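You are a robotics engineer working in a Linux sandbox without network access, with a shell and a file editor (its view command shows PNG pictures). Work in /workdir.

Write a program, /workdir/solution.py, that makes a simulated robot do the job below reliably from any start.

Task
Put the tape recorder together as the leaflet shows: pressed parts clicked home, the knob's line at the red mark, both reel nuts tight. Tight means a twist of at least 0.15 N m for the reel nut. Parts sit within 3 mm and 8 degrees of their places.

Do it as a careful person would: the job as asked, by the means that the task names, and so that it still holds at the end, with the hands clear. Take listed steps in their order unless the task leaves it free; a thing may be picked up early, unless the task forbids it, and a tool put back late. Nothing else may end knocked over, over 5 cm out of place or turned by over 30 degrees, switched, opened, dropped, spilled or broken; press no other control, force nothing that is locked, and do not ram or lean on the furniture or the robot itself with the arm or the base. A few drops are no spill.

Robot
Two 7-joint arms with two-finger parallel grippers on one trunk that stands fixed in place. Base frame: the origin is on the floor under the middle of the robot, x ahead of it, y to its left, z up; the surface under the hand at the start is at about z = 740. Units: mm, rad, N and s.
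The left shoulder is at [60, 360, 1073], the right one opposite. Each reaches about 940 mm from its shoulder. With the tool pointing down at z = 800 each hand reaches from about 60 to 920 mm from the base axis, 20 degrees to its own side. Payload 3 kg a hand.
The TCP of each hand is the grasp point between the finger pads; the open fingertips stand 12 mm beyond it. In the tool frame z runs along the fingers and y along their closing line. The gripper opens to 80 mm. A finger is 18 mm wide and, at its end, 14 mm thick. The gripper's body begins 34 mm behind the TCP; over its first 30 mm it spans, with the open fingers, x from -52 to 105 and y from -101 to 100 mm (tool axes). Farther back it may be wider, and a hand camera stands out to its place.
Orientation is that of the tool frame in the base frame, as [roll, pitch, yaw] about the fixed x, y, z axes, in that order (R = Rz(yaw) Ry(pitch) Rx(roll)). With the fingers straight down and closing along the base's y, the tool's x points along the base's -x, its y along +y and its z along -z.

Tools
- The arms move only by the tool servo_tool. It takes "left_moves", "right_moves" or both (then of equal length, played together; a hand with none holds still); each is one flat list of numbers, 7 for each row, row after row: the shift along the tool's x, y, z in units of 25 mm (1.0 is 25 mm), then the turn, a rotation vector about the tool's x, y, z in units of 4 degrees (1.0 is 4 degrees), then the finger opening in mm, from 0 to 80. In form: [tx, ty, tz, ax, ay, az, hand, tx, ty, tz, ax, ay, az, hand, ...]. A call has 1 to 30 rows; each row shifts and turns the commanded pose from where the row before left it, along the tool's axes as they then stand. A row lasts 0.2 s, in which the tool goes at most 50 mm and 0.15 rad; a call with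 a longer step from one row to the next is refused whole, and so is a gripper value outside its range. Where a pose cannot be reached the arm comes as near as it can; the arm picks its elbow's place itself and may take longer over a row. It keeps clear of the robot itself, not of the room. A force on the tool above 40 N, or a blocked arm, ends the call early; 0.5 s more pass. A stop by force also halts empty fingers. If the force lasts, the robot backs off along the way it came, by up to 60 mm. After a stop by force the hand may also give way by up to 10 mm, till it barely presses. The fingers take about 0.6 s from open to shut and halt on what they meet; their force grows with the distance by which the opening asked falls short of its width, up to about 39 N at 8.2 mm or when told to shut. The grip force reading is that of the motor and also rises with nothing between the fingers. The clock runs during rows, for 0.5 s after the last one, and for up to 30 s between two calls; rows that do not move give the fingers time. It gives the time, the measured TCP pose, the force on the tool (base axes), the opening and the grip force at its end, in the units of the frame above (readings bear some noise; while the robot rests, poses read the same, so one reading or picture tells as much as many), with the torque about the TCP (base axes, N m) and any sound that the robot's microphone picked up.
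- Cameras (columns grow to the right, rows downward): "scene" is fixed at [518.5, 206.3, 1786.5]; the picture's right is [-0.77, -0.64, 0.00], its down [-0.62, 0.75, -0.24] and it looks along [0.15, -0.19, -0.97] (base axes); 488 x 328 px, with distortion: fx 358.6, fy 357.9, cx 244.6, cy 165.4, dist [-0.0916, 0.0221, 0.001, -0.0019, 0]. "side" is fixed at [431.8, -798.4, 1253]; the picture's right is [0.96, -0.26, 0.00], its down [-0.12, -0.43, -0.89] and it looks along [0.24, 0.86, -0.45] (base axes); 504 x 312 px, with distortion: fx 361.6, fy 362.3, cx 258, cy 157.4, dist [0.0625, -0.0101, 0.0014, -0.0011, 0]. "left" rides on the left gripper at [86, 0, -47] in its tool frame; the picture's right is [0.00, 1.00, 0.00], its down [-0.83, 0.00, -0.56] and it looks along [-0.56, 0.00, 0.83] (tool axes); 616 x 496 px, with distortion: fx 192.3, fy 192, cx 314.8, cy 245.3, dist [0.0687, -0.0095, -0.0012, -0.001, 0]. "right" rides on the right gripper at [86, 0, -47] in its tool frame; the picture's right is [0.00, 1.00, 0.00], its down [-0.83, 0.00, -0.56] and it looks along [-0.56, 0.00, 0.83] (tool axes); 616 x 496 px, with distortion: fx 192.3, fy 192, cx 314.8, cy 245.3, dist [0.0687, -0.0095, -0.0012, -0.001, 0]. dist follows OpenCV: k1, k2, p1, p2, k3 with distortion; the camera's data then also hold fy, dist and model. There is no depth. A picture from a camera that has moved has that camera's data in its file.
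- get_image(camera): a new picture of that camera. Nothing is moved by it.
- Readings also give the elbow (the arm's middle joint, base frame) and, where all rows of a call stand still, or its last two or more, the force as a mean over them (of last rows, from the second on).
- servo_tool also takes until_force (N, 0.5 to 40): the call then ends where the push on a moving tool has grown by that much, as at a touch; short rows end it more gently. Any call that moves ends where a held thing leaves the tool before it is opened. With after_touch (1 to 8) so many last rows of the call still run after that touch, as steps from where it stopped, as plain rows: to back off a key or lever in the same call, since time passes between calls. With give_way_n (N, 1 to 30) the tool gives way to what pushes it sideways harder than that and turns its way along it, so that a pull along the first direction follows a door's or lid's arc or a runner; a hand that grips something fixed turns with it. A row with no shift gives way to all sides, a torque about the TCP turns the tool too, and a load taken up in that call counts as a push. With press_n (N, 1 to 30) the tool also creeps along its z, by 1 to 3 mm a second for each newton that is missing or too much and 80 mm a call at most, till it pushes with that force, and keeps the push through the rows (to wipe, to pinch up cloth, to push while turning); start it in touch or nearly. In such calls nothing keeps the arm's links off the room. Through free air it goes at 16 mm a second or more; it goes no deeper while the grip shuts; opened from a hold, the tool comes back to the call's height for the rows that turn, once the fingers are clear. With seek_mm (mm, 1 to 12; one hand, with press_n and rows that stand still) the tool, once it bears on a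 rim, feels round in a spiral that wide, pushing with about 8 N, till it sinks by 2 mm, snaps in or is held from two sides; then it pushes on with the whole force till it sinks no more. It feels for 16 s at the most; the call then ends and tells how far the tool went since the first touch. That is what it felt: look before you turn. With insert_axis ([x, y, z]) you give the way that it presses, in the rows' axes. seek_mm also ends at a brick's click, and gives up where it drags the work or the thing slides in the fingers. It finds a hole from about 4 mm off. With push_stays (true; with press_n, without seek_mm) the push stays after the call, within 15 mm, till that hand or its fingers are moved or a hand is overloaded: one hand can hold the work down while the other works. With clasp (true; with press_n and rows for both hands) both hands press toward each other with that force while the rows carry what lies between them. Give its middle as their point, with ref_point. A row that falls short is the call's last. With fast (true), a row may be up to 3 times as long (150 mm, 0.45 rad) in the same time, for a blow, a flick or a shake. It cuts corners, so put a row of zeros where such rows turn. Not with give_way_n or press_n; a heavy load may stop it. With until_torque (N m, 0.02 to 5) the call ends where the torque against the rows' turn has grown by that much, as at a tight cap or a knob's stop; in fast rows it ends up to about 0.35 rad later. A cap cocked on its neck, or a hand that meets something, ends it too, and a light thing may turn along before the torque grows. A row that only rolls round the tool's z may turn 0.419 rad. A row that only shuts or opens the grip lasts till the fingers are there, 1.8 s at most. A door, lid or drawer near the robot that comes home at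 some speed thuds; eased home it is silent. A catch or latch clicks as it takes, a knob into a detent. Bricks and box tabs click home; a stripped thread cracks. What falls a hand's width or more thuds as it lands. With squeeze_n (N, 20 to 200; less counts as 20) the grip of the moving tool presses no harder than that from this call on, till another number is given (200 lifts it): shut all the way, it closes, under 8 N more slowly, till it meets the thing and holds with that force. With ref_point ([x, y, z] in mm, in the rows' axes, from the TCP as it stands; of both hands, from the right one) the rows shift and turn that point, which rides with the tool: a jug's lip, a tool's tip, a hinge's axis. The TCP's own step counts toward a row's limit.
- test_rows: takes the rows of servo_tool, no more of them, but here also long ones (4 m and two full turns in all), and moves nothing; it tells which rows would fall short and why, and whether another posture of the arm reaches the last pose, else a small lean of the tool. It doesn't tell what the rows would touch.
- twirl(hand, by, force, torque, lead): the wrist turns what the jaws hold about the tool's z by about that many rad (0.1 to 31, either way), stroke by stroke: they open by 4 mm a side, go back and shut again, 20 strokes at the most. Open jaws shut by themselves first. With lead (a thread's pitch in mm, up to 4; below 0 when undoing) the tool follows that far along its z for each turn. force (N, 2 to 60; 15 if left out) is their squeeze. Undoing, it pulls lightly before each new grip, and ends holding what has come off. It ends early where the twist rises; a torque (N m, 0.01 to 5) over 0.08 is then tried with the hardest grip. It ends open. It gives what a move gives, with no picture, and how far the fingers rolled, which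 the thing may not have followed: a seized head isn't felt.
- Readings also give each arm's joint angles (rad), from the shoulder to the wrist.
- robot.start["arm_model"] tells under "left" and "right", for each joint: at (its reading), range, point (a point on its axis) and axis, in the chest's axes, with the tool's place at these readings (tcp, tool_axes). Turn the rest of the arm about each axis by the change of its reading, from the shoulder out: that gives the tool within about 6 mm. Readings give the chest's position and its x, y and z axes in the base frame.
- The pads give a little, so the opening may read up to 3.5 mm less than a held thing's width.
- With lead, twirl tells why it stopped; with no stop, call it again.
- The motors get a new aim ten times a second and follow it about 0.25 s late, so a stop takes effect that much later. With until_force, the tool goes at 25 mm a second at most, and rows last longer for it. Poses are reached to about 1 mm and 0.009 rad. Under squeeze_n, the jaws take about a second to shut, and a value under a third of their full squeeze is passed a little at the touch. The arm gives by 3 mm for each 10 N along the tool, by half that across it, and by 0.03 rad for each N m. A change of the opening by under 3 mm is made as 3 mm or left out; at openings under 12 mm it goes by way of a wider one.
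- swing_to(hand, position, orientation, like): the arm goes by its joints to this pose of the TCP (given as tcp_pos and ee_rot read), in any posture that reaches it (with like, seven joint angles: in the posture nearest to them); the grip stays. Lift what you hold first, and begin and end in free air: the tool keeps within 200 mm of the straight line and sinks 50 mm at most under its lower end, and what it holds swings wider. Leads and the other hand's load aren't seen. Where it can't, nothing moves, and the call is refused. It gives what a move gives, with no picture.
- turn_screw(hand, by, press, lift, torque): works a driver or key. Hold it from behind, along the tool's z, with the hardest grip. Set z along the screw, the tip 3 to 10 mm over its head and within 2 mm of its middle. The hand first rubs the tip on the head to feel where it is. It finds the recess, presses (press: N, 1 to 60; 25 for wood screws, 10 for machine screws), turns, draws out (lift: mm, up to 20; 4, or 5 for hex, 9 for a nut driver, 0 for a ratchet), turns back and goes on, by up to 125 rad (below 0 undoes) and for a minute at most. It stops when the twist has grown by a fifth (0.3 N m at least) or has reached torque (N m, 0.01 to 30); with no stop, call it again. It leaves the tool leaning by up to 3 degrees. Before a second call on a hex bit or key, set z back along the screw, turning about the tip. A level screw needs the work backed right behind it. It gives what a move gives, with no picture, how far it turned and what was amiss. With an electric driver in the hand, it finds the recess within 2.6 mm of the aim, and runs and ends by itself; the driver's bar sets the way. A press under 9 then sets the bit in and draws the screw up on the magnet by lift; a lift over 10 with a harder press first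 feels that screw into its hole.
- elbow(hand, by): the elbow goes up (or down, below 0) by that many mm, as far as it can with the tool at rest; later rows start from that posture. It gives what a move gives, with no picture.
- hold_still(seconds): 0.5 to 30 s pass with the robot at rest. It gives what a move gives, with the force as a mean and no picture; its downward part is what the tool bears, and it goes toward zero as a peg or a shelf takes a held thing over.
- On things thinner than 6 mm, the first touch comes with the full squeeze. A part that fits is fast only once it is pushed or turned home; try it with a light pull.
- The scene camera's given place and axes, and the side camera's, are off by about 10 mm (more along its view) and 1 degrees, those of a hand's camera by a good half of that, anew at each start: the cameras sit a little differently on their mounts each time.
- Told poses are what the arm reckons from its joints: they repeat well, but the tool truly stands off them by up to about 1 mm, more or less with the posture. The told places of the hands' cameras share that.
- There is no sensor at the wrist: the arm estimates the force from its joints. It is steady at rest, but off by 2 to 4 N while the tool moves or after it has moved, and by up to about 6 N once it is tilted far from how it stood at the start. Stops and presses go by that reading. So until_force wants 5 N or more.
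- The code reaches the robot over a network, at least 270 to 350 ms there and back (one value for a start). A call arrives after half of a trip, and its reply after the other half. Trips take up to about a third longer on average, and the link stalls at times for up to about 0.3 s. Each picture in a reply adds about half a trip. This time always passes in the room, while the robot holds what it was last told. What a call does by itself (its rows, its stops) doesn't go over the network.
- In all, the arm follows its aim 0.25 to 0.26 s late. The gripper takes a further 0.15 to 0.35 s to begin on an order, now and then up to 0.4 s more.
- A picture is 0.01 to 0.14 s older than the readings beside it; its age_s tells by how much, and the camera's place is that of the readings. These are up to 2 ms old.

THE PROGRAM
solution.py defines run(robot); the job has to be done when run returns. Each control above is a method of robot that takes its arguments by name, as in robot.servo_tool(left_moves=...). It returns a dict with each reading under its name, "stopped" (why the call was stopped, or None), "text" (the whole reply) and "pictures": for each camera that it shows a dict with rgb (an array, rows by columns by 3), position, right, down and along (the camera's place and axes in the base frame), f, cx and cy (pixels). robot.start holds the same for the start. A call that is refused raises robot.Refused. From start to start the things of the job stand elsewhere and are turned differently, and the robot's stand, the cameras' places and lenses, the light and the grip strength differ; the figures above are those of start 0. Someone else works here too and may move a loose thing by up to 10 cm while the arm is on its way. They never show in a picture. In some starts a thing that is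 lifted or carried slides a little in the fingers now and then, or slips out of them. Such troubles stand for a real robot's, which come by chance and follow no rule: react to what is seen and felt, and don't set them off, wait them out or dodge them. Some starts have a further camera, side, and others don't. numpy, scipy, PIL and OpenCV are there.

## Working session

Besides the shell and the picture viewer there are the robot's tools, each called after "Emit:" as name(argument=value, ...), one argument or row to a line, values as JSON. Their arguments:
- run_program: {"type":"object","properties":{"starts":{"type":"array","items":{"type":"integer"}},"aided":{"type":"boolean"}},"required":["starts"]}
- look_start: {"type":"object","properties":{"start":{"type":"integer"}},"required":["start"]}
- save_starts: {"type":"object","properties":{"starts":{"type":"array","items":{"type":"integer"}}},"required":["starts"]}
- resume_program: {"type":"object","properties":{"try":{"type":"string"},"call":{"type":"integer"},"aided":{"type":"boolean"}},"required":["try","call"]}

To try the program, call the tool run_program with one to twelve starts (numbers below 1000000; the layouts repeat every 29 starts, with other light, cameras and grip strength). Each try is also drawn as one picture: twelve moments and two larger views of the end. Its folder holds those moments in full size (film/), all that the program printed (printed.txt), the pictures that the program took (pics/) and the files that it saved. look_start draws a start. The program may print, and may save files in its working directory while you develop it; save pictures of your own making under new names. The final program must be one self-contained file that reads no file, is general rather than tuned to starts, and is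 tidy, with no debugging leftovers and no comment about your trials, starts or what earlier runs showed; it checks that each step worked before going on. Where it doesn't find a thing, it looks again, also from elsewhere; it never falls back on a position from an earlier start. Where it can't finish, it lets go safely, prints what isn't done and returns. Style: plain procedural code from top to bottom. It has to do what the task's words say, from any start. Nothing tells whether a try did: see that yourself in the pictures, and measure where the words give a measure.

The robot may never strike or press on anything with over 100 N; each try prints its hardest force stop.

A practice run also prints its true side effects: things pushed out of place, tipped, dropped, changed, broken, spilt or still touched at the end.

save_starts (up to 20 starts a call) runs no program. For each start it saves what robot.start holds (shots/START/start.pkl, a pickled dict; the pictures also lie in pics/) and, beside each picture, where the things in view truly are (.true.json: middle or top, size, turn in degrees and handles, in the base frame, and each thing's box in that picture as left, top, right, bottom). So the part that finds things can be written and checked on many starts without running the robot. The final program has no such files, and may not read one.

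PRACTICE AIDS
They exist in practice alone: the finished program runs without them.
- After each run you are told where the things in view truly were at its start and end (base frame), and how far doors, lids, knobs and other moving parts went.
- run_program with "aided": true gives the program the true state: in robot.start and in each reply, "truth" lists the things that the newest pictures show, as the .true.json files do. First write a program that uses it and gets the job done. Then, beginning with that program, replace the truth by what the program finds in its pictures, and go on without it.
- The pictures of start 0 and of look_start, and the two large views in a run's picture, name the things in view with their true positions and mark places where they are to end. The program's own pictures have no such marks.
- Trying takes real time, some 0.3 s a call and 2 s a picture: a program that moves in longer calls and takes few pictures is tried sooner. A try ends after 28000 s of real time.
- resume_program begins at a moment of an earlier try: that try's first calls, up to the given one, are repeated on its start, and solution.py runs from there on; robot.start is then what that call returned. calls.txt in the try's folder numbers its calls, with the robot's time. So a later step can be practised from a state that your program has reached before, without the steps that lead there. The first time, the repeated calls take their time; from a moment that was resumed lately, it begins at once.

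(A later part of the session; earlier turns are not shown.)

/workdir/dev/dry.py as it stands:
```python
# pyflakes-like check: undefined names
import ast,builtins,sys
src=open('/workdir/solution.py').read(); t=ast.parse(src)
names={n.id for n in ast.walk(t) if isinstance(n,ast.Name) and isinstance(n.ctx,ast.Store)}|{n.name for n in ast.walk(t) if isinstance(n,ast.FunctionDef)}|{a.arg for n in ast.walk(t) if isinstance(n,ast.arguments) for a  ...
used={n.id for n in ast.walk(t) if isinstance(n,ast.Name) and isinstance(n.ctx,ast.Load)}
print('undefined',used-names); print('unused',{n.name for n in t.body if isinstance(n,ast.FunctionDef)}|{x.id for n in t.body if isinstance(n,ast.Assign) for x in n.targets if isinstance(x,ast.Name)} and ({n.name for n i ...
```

Emit:
run_program(
  starts=[150,153,165,168,170,173,146,148,152,157,161,171],
  aided=true,
)

```text
start 150: the program ran to its end; ended at 1574 s after 723 calls; force stops 2, the hardest at 52 N; side effects: none; picture: runs/029_start150/film.png
truly, at the start (base frame, mm): tape recorder middle [864.0, 65.0, 792.0], turned -89.0 degrees; reel platter middle [899.0, 307.0, 745.0], turned 148.0 degrees; full reel middle [830.0, -227.0, 746.0], turned -122.0 degrees; guide roller middle [755.0, 248.0, 747.0], turned -53.0 degrees; reel platter middle [601.0, 49.0, 745.0], turned 105.0 degrees; empty reel middle [749.0, 368.0, 746.0], turned 177.0 degrees; guide roller middle [646.0, 380.0, 747.0], turned 155.0 degrees; pinch roller middle [605.0, -110.0, 747.0], turned 83.0 degrees; reel nut middle [640.0, 319.0, 748.0], turned 113.0 degrees; reel nut middle [602.0, -185.0, 748.0], turned -71.0 degrees; roller cap middle [696.0, -266.0, 746.0], turned -168.0 degrees; roller cap middle [651.0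, -168.0, 746.0], turned -136.0 degrees; roller cap middle [684.0, 5.0, 746.0], turned -18.0 degrees; head block middle [633.0, 157.0, 749.0], turned 81.0 degrees; head cover middle [702.0, 154.0, 752.0], turned -130.0 degrees; speed knob middle [712.0, -136.0, 748.0], turned 31.0 degrees
truly, at the end (base frame, mm): tape recorder middle [713.0, 65.0, 792.0], turned -90.0 degrees; full reel middle [756.0, 136.0, 828.0], turned -89.0 degrees; guide roller middle [662.0, -53.0, 819.0], turned -115.0 degrees; reel platter middle [755.0, -7.0, 817.0], turned 105.0 degrees; empty reel middle [754.0, -7.0, 828.0], turned 152.0 degrees; guide roller middle [664.0, 183.0, 819.0], turned -5.0 degrees; pinch roller middle [638.0, 7.0, 819.0], turned 50.0 degrees; reel nut middle [755.0, 136.0, 849.0], turned 163.0 degrees; reel nut middle [717.0, -3.0, 825.0], turned -134.0 degrees; roller cap middle [662.0, -53.0, 833.0], turned -79.0 degrees; roller cap middle [639.0, 7.0, 833.0], turned -123.0 degrees; roller cap middle [675.0, -90.0, 746.0], turned -108.0 degrees; head block middle [655.0, 77.0, 822.0], turned -90.0 degrees; head cover middle [655.0, 77.0, 824.0], turned -90.0 degrees; speed knob middle [629.0, 143.0, 822.0], turned -89.0 degrees; tall block middle [618.0, 482.0, 780.0], turned -92.0 degrees
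Not done: roller cap, reel nut

start 153: the program ran to its end; ended at 1832 s after 847 calls; force stops 0; side effects: none; picture: runs/029_start153/film.png
truly, at the start (base frame, mm): tape recorder middle [894.0, 115.0, 792.0], turned -88.0 degrees; reel platter middle [610.0, 322.0, 745.0], turned -110.0 degrees; full reel middle [870.0, -140.0, 746.0], turned -155.0 degrees; guide roller middle [676.0, 86.0, 747.0], turned -10.0 degrees; reel platter middle [649.0, -83.0, 745.0], turned -74.0 degrees; empty reel middle [808.0, 358.0, 746.0], turned -90.0 degrees; guide roller middle [723.0, 152.0, 747.0], turned -104.0 degrees; pinch roller middle [617.0, 398.0, 747.0], turned 99.0 degrees; reel nut middle [692.0, 338.0, 748.0], turned -132.0 degrees; reel nut middle [714.0, -100.0, 748.0], turned 76.0 degrees; roller cap middle [651.0, -206.0, 746.0], turned 22.0 degrees; roller cap middle [713.0, 247.0, 746.0], turned -58.0 degrees; roller cap middle [597.0, 132.0, 746.0], turned -75.0 degrees; head block middle [640.0, 226.0, 749.0], turned -80.0 degrees; head cover middle [742.0, -206.0, 752.0], turned -57.0 degrees; speed knob middle [635.0, 96.0, 748.0], turned -106.0 degrees
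truly, at the end (base frame, mm): tape recorder middle [713.0, 112.0, 792.0], turned -90.0 degrees; reel platter middle [754.0, 185.0, 817.0], turned -110.0 degrees; full reel middle [754.0, 184.0, 828.0], turned -88.0 degrees; guide roller middle [664.0, -7.0, 819.0], turned 50.0 degrees; reel platter middle [756.0, 40.0, 817.0], turned -163.0 degrees; empty reel middle [756.0, 39.0, 828.0], turned -87.0 degrees; guide roller middle [662.0, 230.0, 819.0], turned 164.0 degrees; pinch roller middle [640.0, 54.0, 819.0], turned 9.0 degrees; reel nut middle [756.0, 40.0, 849.0], turned -24.0 degrees; reel nut middle [775.0, 7.0, 825.0], turned 54.0 degrees; roller cap middle [636.0, -44.0, 746.0], turned 53.0 degrees; roller cap middle [662.0, 230.0, 833.0], turned -38.0 degrees; roller cap middle [640.0, 53.0, 833.0], turned -14.0 degrees; head block middle [655.0, 123.0, 822.0], turned -90.0 degrees; head cover middle [655.0, 123.0, 824.0], turned 90.0 degrees; speed knob middle [628.0, 189.0, 822.0], turned -88.0 degrees
Not done: roller cap

start 165: the program ran to its end; ended at 1570 s after 735 calls; force stops 0; side effects: none; picture: runs/029_start165/film.png
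truly, at the start (base frame, mm): tape recorder middle [899.0, 78.0, 792.0], turned -84.0 degrees; reel platter middle [674.0, 389.0, 745.0], turned -115.0 degrees; full reel middle [869.0, -188.0, 746.0], turned -118.0 degrees; guide roller middle [676.0, 297.0, 747.0], turned -51.0 degrees; reel platter middle [632.0, -10.0, 745.0], turned 119.0 degrees; empty reel middle [803.0, 319.0, 746.0], turned 85.0 degrees; guide roller middle [660.0, -156.0, 747.0], turned -162.0 degrees; pinch roller middle [590.0, 85.0, 747.0], turned -157.0 degrees; reel nut middle [699.0, 235.0, 748.0], turned -158.0 degrees; reel nut middle [710.0, -90.0, 748.0], turned -60.0 degrees; roller cap middle [642.0, 167.0, 746.0], turned -70.0 degrees; roller cap middle [722.0, 164.0, 746.0], turned -31.0 degrees; roller cap middle [588.0, -71.0, 746.0], turned -106.0 degrees; head block middle [605.0, 238.0, 749.0], turned 173.0 degrees; head cover middle [718.0, 47.0, 752.0], turned 71.0 degrees; speed knob middle [684.0, -212.0, 748.0], turned 139.0 degrees
truly, at the end (base frame, mm): tape recorder middle [710.0, 76.0, 792.0], turned -90.0 degrees; reel platter middle [751.0, 148.0, 817.0], turned -175.0 degrees; full reel middle [751.0, 147.0, 828.0], turned -90.0 degrees; guide roller middle [660.0, 194.0, 819.0], turned -41.0 degrees; reel platter middle [751.0, 4.0, 817.0], turned -121.0 degrees; empty reel middle [751.0, 4.0, 828.0], turned 151.0 degrees; guide roller middle [660.0, -42.0, 819.0], turned -162.0 degrees; pinch roller middle [636.0, 18.0, 819.0], turned -156.0 degrees; reel nut middle [752.0, 148.0, 849.0], turned -102.0 degrees; reel nut middle [777.0, 35.0, 825.0], turned -165.0 degrees; roller cap middle [659.0, 194.0, 833.0], turned 101.0 degrees; roller cap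 middle [636.0, 18.0, 833.0], turned -105.0 degrees; roller cap middle [627.0, -82.0, 747.0], turned -47.0 degrees; head block middle [652.0, 88.0, 822.0], turned -90.0 degrees; head cover middle [652.0, 88.0, 824.0], turned -90.0 degrees; speed knob middle [626.0, 154.0, 822.0], turned -90.0 degrees
Not done: roller cap, reel nut

start 168: the program ran to its end; ended at 1318 s after 629 calls; force stops 0; side effects: none; picture: runs/029_start168/film.png
truly, at the start (base frame, mm): tape recorder middle [901.0, 96.0, 792.0], turned -87.0 degrees; reel platter middle [700.0, 250.0, 745.0], turned -163.0 degrees; full reel middle [864.0, -181.0, 746.0], turned -165.0 degrees; guide roller middle [594.0, 319.0, 747.0], turned 33.0 degrees; reel platter middle [705.0, -70.0, 745.0], turned -177.0 degrees; empty reel middle [835.0, 353.0, 746.0], turned -151.0 degrees; guide roller middle [713.0, 126.0, 747.0], turned 0.0 degrees; pinch roller middle [734.0, 177.0, 747.0], turned 172.0 degrees; reel nut middle [706.0, 376.0, 748.0], turned -134.0 degrees; reel nut middle [732.0, -157.0, 748.0], turned 6.0 degrees; roller cap middle [582.0, 192.0, 746.0], turned 123.0 degrees; roller cap middle [665.0, -164.0, 746.0], turned 12.0 degrees; roller cap middle [641.0, -210.0, 746.0], turned 79.0 degrees; head block middle [662.0, 100.0, 749.0], turned 98.0 degrees; head cover middle [612.0, 117.0, 752.0], turned 87.0 degrees; speed knob middle [595.0, 31.0, 748.0], turned 125.0 degrees
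truly, at the end (base frame, mm): tape recorder middle [712.0, 93.0, 792.0], turned -90.0 degrees; reel platter middle [755.0, 165.0, 817.0], turned 107.0 degrees; full reel middle [754.0, 165.0, 828.0], turned 149.0 degrees; guide roller middle [663.0, 211.0, 819.0], turned -27.0 degrees; reel platter middle [755.0, 21.0, 817.0], turned -147.0 degrees; empty reel middle [755.0, 21.0, 828.0], turned -88.0 degrees; guide roller middle [662.0, -25.0, 819.0], turned -60.0 degrees; pinch roller middle [638.0, 35.0, 819.0], turned 82.0 degrees; reel nut middle [769.0, 125.0, 825.0], turned -152.0 degrees; reel nut middle [754.0, 21.0, 849.0], turned -63.0 degrees; roller cap middle [663.0, 211.0, 833.0], turned -34.0 degrees; roller cap middle [632.0, -63.0, 746.0], turned 52.0 degrees; roller cap middle [662.0, -25.0, 833.0], turned 80.0 degrees; head block middle [654.0, 105.0, 822.0], turned -90.0 degrees; head cover middle [654.0, 105.0, 824.0], turned 90.0 degrees; speed knob middle [629.0, 171.0, 822.0], turned -89.0 degrees
Not done: roller cap, reel nut

start 170: the program ran to its end; ended at 1657 s after 759 calls; force stops 1, the hardest at 40 N; side effects: none; picture: runs/029_start170/film.png
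truly, at the start (base frame, mm): tape recorder middle [880.0, 72.0, 792.0], turned -92.0 degrees; reel platter middle [674.0, 178.0, 745.0], turned 75.0 degrees; full reel middle [862.0, -204.0, 746.0], turned -43.0 degrees; guide roller middle [722.0, 117.0, 747.0], turned -1.0 degrees; reel platter middle [608.0, 57.0, 745.0], turned 7.0 degrees; empty reel middle [775.0, 301.0, 746.0], turned -88.0 degrees; guide roller middle [827.0, 406.0, 747.0], turned -141.0 degrees; pinch roller middle [568.0, 135.0, 747.0], turned -135.0 degrees; reel nut middle [675.0, 307.0, 748.0], turned 178.0 degrees; reel nut middle [693.0, -239.0, 748.0], turned -16.0 degrees; roller cap middle [573.0, -53.0, 746.0], turned -117.0 degrees; roller cap middle [689.0, 119.0, 746.0], turned -103.0 degrees; roller cap middle [732.0, 77.0, 746.0], turned -55.0 degrees; head block middle [653.0, -34.0, 749.0], turned -143.0 degrees; head cover middle [687.0, -143.0, 752.0], turned 15.0 degrees; speed knob middle [602.0, -173.0, 748.0], turned -88.0 degrees
truly, at the end (base frame, mm): tape recorder middle [708.0, 71.0, 792.0], turned -90.0 degrees; reel platter middle [750.0, 143.0, 817.0], turned 40.0 degrees; full reel middle [751.0, 143.0, 828.0], turned 32.0 degrees; guide roller middle [659.0, -47.0, 819.0], turned -60.0 degrees; reel platter middle [750.0, -1.0, 817.0], turned -83.0 degrees; empty reel middle [750.0, -1.0, 828.0], turned -91.0 degrees; guide roller middle [658.0, 189.0, 819.0], turned -36.0 degrees; pinch roller middle [635.0, 13.0, 819.0], turned -116.0 degrees; reel nut middle [772.0, 180.0, 825.0], turned -36.0 degrees; reel nut middle [770.0, -30.0, 825.0], turned -152.0 degrees; roller cap middle [659.0, -47.0, 833.0], turned -107.0 degrees; roller cap middle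 [658.0, 189.0, 833.0], turned -92.0 degrees; roller cap middle [622.0, -84.0, 746.0], turned -133.0 degrees; head block middle [650.0, 83.0, 822.0], turned -90.0 degrees; head cover middle [650.0, 83.0, 824.0], turned 90.0 degrees; speed knob middle [624.0, 148.0, 822.0], turned -89.0 degrees
Not done: roller cap, reel nut, reel nut

start 173: the program ran to its end; ended at 1575 s after 768 calls; force stops 0; side effects: none; picture: runs/029_start173/film.png
truly, at the start (base frame, mm): tape recorder middle [883.0, 67.0, 792.0], turned -93.0 degrees; reel platter middle [696.0, 389.0, 745.0], turned -5.0 degrees; full reel middle [838.0, -226.0, 746.0], turned -4.0 degrees; guide roller middle [601.0, 197.0, 747.0], turned -98.0 degrees; reel platter middle [698.0, 129.0, 745.0], turned 114.0 degrees; empty reel middle [831.0, 320.0, 746.0], turned -16.0 degrees; guide roller middle [628.0, 307.0, 747.0], turned 31.0 degrees; pinch roller middle [695.0, -34.0, 747.0], turned -5.0 degrees; reel nut middle [706.0, 311.0, 748.0], turned 9.0 degrees; reel nut middle [637.0, -129.0, 748.0], turned -173.0 degrees; roller cap middle [595.0, -205.0, 746.0], turned 77.0 degrees; roller cap middle [634.0, 24.0, 746.0], turned -46.0 degrees; roller cap middle [725.0, 7.0, 746.0], turned -21.0 degrees; head block middle [695.0, 225.0, 749.0], turned -26.0 degrees; head cover middle [635.0, -199.0, 752.0], turned -93.0 degrees; speed knob middle [611.0, -27.0, 748.0], turned -72.0 degrees
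truly, at the end (base frame, mm): tape recorder middle [709.0, 66.0, 792.0], turned -89.0 degrees; reel platter middle [751.0, 138.0, 817.0], turned -124.0 degrees; full reel middle [751.0, 139.0, 828.0], turned 32.0 degrees; guide roller middle [661.0, -52.0, 819.0], turned -134.0 degrees; reel platter middle [752.0, -5.0, 817.0], turned 30.0 degrees; empty reel middle [753.0, -5.0, 828.0], turned 31.0 degrees; guide roller middle [658.0, 183.0, 819.0], turned 41.0 degrees; pinch roller middle [636.0, 7.0, 819.0], turned -4.0 degrees; reel nut middle [750.0, 139.0, 849.0], turned 82.0 degrees; reel nut middle [773.0, 30.0, 825.0], turned -13.0 degrees; roller cap middle [661.0, -53.0, 833.0], turned 37.0 degrees; roller cap middle [658.0, 183.0, 833.0], turned -65.0 degrees; roller cap middle [705.0, -86.0, 746.0], turned 79.0 degrees; head block middle [651.0, 77.0, 822.0], turned -89.0 degrees; head cover middle [651.0, 77.0, 824.0], turned -89.0 degrees; speed knob middle [624.0, 143.0, 822.0], turned -86.0 degrees
Not done: roller cap, reel nut

start 146: the program ran to its end; ended at 1387 s after 554 calls; force stops 1, the hardest at 40 N; side effects: none; picture: runs/029_start146/film.png
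truly, at the start (base frame, mm): tape recorder middle [883.0, 26.0, 792.0], turned -97.0 degrees; reel platter middle [687.0, -28.0, 745.0], turned 81.0 degrees; full reel middle [838.0, -261.0, 746.0], turned -91.0 degrees; guide roller middle [626.0, 254.0, 747.0], turned -25.0 degrees; reel platter middle [620.0, -167.0, 745.0], turned 149.0 degrees; empty reel middle [799.0, 283.0, 746.0], turned -74.0 degrees; guide roller middle [564.0, 141.0, 747.0], turned -174.0 degrees; pinch roller middle [600.0, 316.0, 747.0], turned 28.0 degrees; reel nut middle [674.0, 248.0, 748.0], turned 142.0 degrees; reel nut middle [590.0, -270.0, 748.0], turned 162.0 degrees; roller cap middle [697.0, 49.0, 746.0], turned -88.0 degrees; roller cap middle [764.0, -174.0, 746.0], turned -102.0 degrees; roller cap middle [692.0, -224.0, 746.0], turned 145.0 degrees; head block middle [616.0, 112.0, 749.0], turned -74.0 degrees; head cover middle [726.0, -293.0, 752.0], turned -157.0 degrees; speed knob middle [698.0, -167.0, 748.0], turned 93.0 degrees
truly, at the end (base frame, mm): tape recorder middle [708.0, 28.0, 792.0], turned -90.0 degrees; reel platter middle [751.0, 100.0, 817.0], turned 146.0 degrees; full reel middle [750.0, 99.0, 828.0], turned -90.0 degrees; guide roller middle [659.0, 146.0, 819.0], turned -25.0 degrees; reel platter middle [750.0, -44.0, 817.0], turned -133.0 degrees; empty reel middle [750.0, -45.0, 828.0], turned -92.0 degrees; guide roller middle [658.0, -90.0, 819.0], turned -176.0 degrees; pinch roller middle [634.0, -29.0, 819.0], turned 28.0 degrees; reel nut middle [751.0, 100.0, 841.0], turned 127.0 degrees; reel nut middle [750.0, -44.0, 841.0], turned 145.0 degrees; roller cap middle [659.0, 146.0, 833.0], turned -118.0 degrees; roller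 cap middle [634.0, -30.0, 833.0], turned -118.0 degrees; roller cap middle [658.0, -90.0, 833.0], turned 115.0 degrees; head block middle [650.0, 40.0, 822.0], turned -90.0 degrees; head cover middle [650.0, 40.0, 824.0], turned -90.0 degrees; speed knob middle [625.0, 106.0, 822.0], turned -95.0 degrees
The tape recorder is put together.

start 148: the program ran to its end; ended at 1336 s after 522 calls; force stops 0; side effects: none; picture: runs/029_start148/film.png
truly, at the start (base frame, mm): tape recorder middle [871.0, 13.0, 792.0], turned -90.0 degrees; reel platter middle [931.0, 247.0, 745.0], turned 119.0 degrees; full reel middle [854.0, -268.0, 746.0], turned -25.0 degrees; guide roller middle [661.0, 162.0, 747.0], turned 30.0 degrees; reel platter middle [710.0, -109.0, 745.0], turned -80.0 degrees; empty reel middle [780.0, 247.0, 746.0], turned -85.0 degrees; guide roller middle [724.0, 142.0, 747.0], turned -75.0 degrees; pinch roller middle [601.0, 170.0, 747.0], turned -22.0 degrees; reel nut middle [675.0, 303.0, 748.0], turned -83.0 degrees; reel nut middle [709.0, -279.0, 748.0], turned 128.0 degrees; roller cap middle [730.0, -226.0, 746.0], turned -169.0 degrees; roller cap middle [727.0, 26.0, 746.0], turned -19.0 degrees; roller cap middle [659.0, -51.0, 746.0], turned 59.0 degrees; head block middle [618.0, 297.0, 749.0], turned 146.0 degrees; head cover middle [645.0, 13.0, 752.0], turned 167.0 degrees; speed knob middle [718.0, -29.0, 748.0], turned -111.0 degrees
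truly, at the end (base frame, mm): tape recorder middle [709.0, 12.0, 792.0], turned -90.0 degrees; reel platter middle [751.0, 84.0, 817.0], turned 28.0 degrees; full reel middle [752.0, 84.0, 828.0], turned 30.0 degrees; guide roller middle [659.0, 131.0, 819.0], turned -30.0 degrees; reel platter middle [750.0, -60.0, 817.0], turned 10.0 degrees; empty reel middle [750.0, -61.0, 828.0], turned -92.0 degrees; guide roller middle [658.0, -105.0, 819.0], turned 70.0 degrees; pinch roller middle [634.0, -45.0, 819.0], turned -83.0 degrees; reel nut middle [751.0, 84.0, 841.0], turned -129.0 degrees; reel nut middle [751.0, -60.0, 841.0], turned 112.0 degrees; roller cap middle [658.0, -105.0, 833.0], turned -170.0 degrees; roller cap middle [659.0, 131.0, 833.0], turned 80.0 degrees; roller cap middle [635.0, -45.0, 833.0], turned 177.0 degrees; head block middle [651.0, 25.0, 822.0], turned -91.0 degrees; head cover middle [651.0, 25.0, 824.0], turned 90.0 degrees; speed knob middle [625.0, 91.0, 822.0], turned -89.0 degrees
The tape recorder is put together.

start 152: the program ran to its end; ended at 1464 s after 570 calls; force stops 1, the hardest at 40 N; side effects: none; picture: runs/029_start152/film.png
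truly, at the start (base frame, mm): tape recorder middle [879.0, -55.0, 792.0], turned 92.0 degrees; reel platter middle [675.0, 201.0, 745.0], turned -115.0 degrees; full reel middle [738.0, -322.0, 746.0], turned -176.0 degrees; guide roller middle [596.0, 141.0, 747.0], turned 164.0 degrees; reel platter middle [676.0, 70.0, 745.0], turned -140.0 degrees; empty reel middle [885.0, 208.0, 746.0], turned -86.0 degrees; guide roller middle [658.0, -126.0, 747.0], turned 10.0 degrees; pinch roller middle [700.0, -39.0, 747.0], turned -39.0 degrees; reel nut middle [732.0, 272.0, 748.0], turned 132.0 degrees; reel nut middle [623.0, -276.0, 748.0], turned 115.0 degrees; roller cap middle [733.0, -154.0, 746.0], turned -109.0 degrees; roller cap middle [712.0, -112.0, 746.0], turned -105.0 degrees; roller cap middle [687.0, -171.0, 746.0], turned 157.0 degrees; head block middle [625.0, 279.0, 749.0], turned -34.0 degrees; head cover middle [584.0, -145.0, 752.0], turned 130.0 degrees; speed knob middle [600.0, -40.0, 748.0], turned -177.0 degrees
truly, at the end (base frame, mm): tape recorder middle [682.0, -51.0, 792.0], turned 90.0 degrees; reel platter middle [641.0, 21.0, 817.0], turned -116.0 degrees; full reel middle [639.0, -123.0, 828.0], turned -151.0 degrees; guide roller middle [733.0, 66.0, 819.0], turned 160.0 degrees; reel platter middle [640.0, -124.0, 817.0], turned 159.0 degrees; empty reel middle [641.0, 20.0, 828.0], turned -31.0 degrees; guide roller middle [732.0, -170.0, 819.0], turned 42.0 degrees; pinch roller middle [757.0, 6.0, 819.0], turned -99.0 degrees; reel nut middle [641.0, 21.0, 841.0], turned -6.0 degrees; reel nut middle [640.0, -123.0, 841.0], turned 101.0 degrees; roller cap middle [757.0, 6.0, 833.0], turned -79.0 degrees; roller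 cap middle [733.0, 66.0, 833.0], turned -46.0 degrees; roller cap middle [732.0, -170.0, 833.0], turned -174.0 degrees; head block middle [740.0, -64.0, 822.0], turned 90.0 degrees; head cover middle [740.0, -64.0, 824.0], turned 90.0 degrees; speed knob middle [766.0, -130.0, 822.0], turned 90.0 degrees
The tape recorder is put together.

start 157: the program ran to its end; ended at 556 s after 271 calls; force stops 0; side effects: none; picture: runs/029_start157/film.png
truly, at the start (base frame, mm): tape recorder middle [876.0, 19.0, 792.0], turned -90.0 degrees; reel platter middle [661.0, 199.0, 745.0], turned 172.0 degrees; full reel middle [797.0, -211.0, 746.0], turned -83.0 degrees; guide roller middle [662.0, 126.0, 747.0], turned 128.0 degrees; reel platter middle [722.0, -93.0, 745.0], turned -90.0 degrees; empty reel middle [861.0, 277.0, 746.0], turned -82.0 degrees; guide roller middle [591.0, 281.0, 747.0], turned -14.0 degrees; pinch roller middle [675.0, 5.0, 747.0], turned -37.0 degrees; reel nut middle [746.0, 324.0, 748.0], turned 169.0 degrees; reel nut middle [618.0, -190.0, 748.0], turned -37.0 degrees; roller cap middle [706.0, 82.0, 746.0], turned 123.0 degrees; roller cap middle [678.0, -195.0, 746.0], turned -151.0 degrees; roller cap middle [600.0, -239.0, 746.0], turned -13.0 degrees; head block middle [602.0, -51.0, 749.0], turned -156.0 degrees; head cover middle [592.0, 88.0, 752.0], turned 163.0 degrees; speed knob middle [585.0, -127.0, 748.0], turned -159.0 degrees
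truly, at the end (base frame, mm): tape recorder middle [712.0, 20.0, 792.0], turned -90.0 degrees; reel platter middle [680.0, 235.0, 745.0], turned 102.0 degrees; full reel middle [797.0, -211.0, 746.0], turned -83.0 degrees; guide roller middle [713.0, 263.0, 747.0], turned 18.0 degrees; reel platter middle [696.0, -236.0, 745.0], turned 70.0 degrees; empty reel middle [861.0, 277.0, 746.0], turned -82.0 degrees; guide roller middle [591.0, 281.0, 747.0], turned -14.0 degrees; pinch roller middle [749.0, 225.0, 747.0], turned -136.0 degrees; reel nut middle [746.0, 324.0, 748.0], turned 169.0 degrees; reel nut middle [618.0, -190.0, 748.0], turned -37.0 degrees; roller cap middle [760.0, 254.0, 746.0], turned 13.0 degrees; roller cap middle [678.0, -195.0, 746.0], turned -151.0 degrees; roller cap middle [600.0, -239.0, 746.0], turned -13.0 degrees; head block middle [654.0, 31.0, 822.0], turned -90.0 degrees; head cover middle [600.0, 225.0, 752.0], turned 140.0 degrees; speed knob middle [628.0, 97.0, 822.0], turned -85.0 degrees
Stopped: the speed knob could not be turned to its mark
Not done: speed knob, head cover, pinch roller, guide roller, guide roller, roller cap, roller cap, roller cap, reel platter, reel platter, full reel, empty reel, reel nut, reel nut

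start 161: the program ran to its end; ended at 1446 s after 579 calls; force stops 0; side effects: none; picture: runs/029_start161/film.png
truly, at the start (base frame, mm): tape recorder middle [855.0, 10.0, 792.0], turned -90.0 degrees; reel platter middle [685.0, 88.0, 745.0], turned 118.0 degrees; full reel middle [857.0, -264.0, 746.0], turned -130.0 degrees; guide roller middle [690.0, 171.0, 747.0], turned 157.0 degrees; reel platter middle [621.0, -305.0, 745.0], turned 92.0 degrees; empty reel middle [826.0, 271.0, 746.0], turned 137.0 degrees; guide roller middle [718.0, 12.0, 747.0], turned 36.0 degrees; pinch roller middle [636.0, 181.0, 747.0], turned 26.0 degrees; reel nut middle [610.0, 260.0, 748.0], turned 16.0 degrees; reel nut middle [698.0, -205.0, 748.0], turned -39.0 degrees; roller cap middle [606.0, -175.0, 746.0], turned 2.0 degrees; roller cap middle [665.0, -3.0, 746.0], turned 166.0 degrees; roller cap middle [579.0, 37.0, 746.0], turned -29.0 degrees; head block middle [672.0, -55.0, 749.0], turned 14.0 degrees; head cover middle [594.0, -125.0, 752.0], turned 1.0 degrees; speed knob middle [613.0, -54.0, 748.0], turned -99.0 degrees
truly, at the end (base frame, mm): tape recorder middle [708.0, 10.0, 792.0], turned -90.0 degrees; reel platter middle [750.0, 82.0, 817.0], turned 28.0 degrees; full reel middle [750.0, 81.0, 828.0], turned -90.0 degrees; guide roller middle [658.0, 127.0, 819.0], turned 126.0 degrees; reel platter middle [751.0, -62.0, 817.0], turned 93.0 degrees; empty reel middle [750.0, -62.0, 828.0], turned 150.0 degrees; guide roller middle [659.0, -109.0, 819.0], turned 96.0 degrees; pinch roller middle [634.0, -49.0, 819.0], turned -33.0 degrees; reel nut middle [750.0, 82.0, 841.0], turned -2.0 degrees; reel nut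 middle [751.0, -62.0, 841.0], turned -54.0 degrees; roller cap middle [659.0, -109.0, 833.0], turned -39.0 degrees; roller cap middle [635.0, -49.0, 833.0], turned -104.0 degrees; roller cap middle [658.0, 127.0, 833.0], turned -29.0 degrees; head block middle [650.0, 21.0, 822.0], turned -90.0 degrees; head cover middle [650.0, 21.0, 824.0], turned -90.0 degrees; speed knob middle [624.0, 87.0, 822.0], turned -92.0 degrees
The tape recorder is put together.

start 171: the program ran to its end; ended at 1440 s after 540 calls; force stops 0; side effects: none; picture: runs/029_start171/film.png
truly, at the start (base frame, mm): tape recorder middle [872.0, -93.0, 792.0], turned -95.0 degrees; reel platter middle [589.0, -13.0, 745.0], turned -32.0 degrees; full reel middle [795.0, -375.0, 746.0], turned -105.0 degrees; guide roller middle [658.0, -15.0, 747.0], turned -147.0 degrees; reel platter middle [692.0, -188.0, 745.0], turned -107.0 degrees; empty reel middle [803.0, 178.0, 746.0], turned -88.0 degrees; guide roller middle [564.0, 133.0, 747.0], turned -35.0 degrees; pinch roller middle [669.0, 75.0, 747.0], turned -33.0 degrees; reel nut middle [636.0, 137.0, 748.0], turned -106.0 degrees; reel nut middle [667.0, -418.0, 748.0], turned 148.0 degrees; roller cap middle [608.0, -435.0, 746.0], turned -120.0 degrees; roller cap middle [629.0, -230.0, 746.0], turned -122.0 degrees; roller cap middle [617.0, -379.0, 746.0], turned 45.0 degrees; head block middle [714.0, -51.0, 749.0], turned -78.0 degrees; head cover middle [642.0, -283.0, 752.0], turned 159.0 degrees; speed knob middle [575.0, -165.0, 748.0], turned -107.0 degrees
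truly, at the end (base frame, mm): tape recorder middle [709.0, -90.0, 792.0], turned -91.0 degrees; reel platter middle [753.0, -19.0, 817.0], turned -65.0 degrees; full reel middle [752.0, -20.0, 828.0], turned -91.0 degrees; guide roller middle [657.0, -207.0, 819.0], turned -88.0 degrees; reel platter middle [750.0, -163.0, 817.0], turned -17.0 degrees; empty reel middle [751.0, -164.0, 828.0], turned -92.0 degrees; guide roller middle [662.0, 28.0, 819.0], turned -36.0 degrees; pinch roller middle [635.0, -147.0, 819.0], turned 58.0 degrees; reel nut middle [753.0, -19.0, 841.0], turned -122.0 degrees; reel nut middle [750.0, -163.0, 841.0], turned 134.0 degrees; roller cap middle [657.0, -207.0, 833.0], turned -121.0 degrees; roller cap middle [662.0, 29.0, 833.0], turned -93.0 degrees; roller cap middle [634.0, -147.0, 833.0], turned 44.0 degrees; head block middle [652.0, -77.0, 822.0], turned -91.0 degrees; head cover middle [652.0, -77.0, 824.0], turned 89.0 degrees; speed knob middle [627.0, -11.0, 822.0], turned -91.0 degrees
The tape recorder is put together.
```

```bash
cd /workdir && ls && ls dev && cat dev/lg.sh && cat dev/final.sh && wc -l src/*.py
```

```text
__pycache__
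dev
pics
runs
shots
solution.py
src
start0
base.py
build.sh
cal009.npz
cal017.pkl
calib0.py
cam.py
cand0.pkl
cand6.pkl
cover.py
crop.py
crops.py
dry.py
exam.pkl
feat.py
final.sh
lg.sh
m.png
m0.png
m2.png
m6.png
mont.py
o1.txt
o2.txt
off.py
ondeck.pkl
q.py
r1.py
r2.py
r3.py
solution_028.py
src_028
src_bak1
st1.py
st2.py
st3.py
t0.py
t1.py
tipped.pkl
tmp
trace.py
truthtab.py
v1.py
v10.py
v11.py
v12.py
v13.py
v14.py
v15.py
v16.py
v17.py
v18.py
v2.py
v2s.py
v3.py
v4.py
v5.py
v6.py
v7.py
v8.py
v9.py
w1.py
w2.py
w3.py
w4.py
w5.py
whole.py
x_drop.py
x_drop2.py
x_exp.py
x_nut.py
#!/bin/sh
# usage: lg.sh run [from] [to] ; compact log
awk -v a=${2:-0} -v b=${3:-99999} '/^   \./{ if (/stopped|out of reach|heard/ && !/until_force|press_n/ && $2>=a && $2<=b) print; next} $1>=a && $1<=b' /workdir/runs/$1/log.txt | grep -v 'deck check\| real \| keep \| found \|underside\| aimed ' | sed 's/np.float[0-9]*//g; s/array//g; s/TRUTH err/E/; s/  */ /g' | cut -c1-${W:-150}
#!/bin/sh
cd /workdir; cat src/[a-z]_*.py | grep -v '^ *\(note\|trace\|keep\|in_hand\)(' > solution.py
python -m py_compile solution.py && wc -l solution.py && python dev/dry.py && grep -n 'truth\|pickle\|open(' solution.py
python - <<'PY'
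import ast
t=ast.parse(open('/workdir/solution.py').read())
for f in t.body:
    if isinstance(f,ast.FunctionDef):
        st={n.id for n in ast.walk(f) if isinstance(n,ast.Name) and isinstance(n.ctx,ast.Store)}|{a.arg for a in f.args.args}
        ld={n.id for n in ast.walk(f) if isinstance(n,ast.Name) and isinstance(n.ctx,ast.Load)}
        if st-ld-{'_'}: print(f.name, 'unused', st-ld-{'_'})
PY
   57 src/a_head.py
  184 src/b_cam.py
  344 src/c_parts.py
  229 src/d_move.py
  279 src/e_plan.py
  659 src/f_job.py
 1752 total
```

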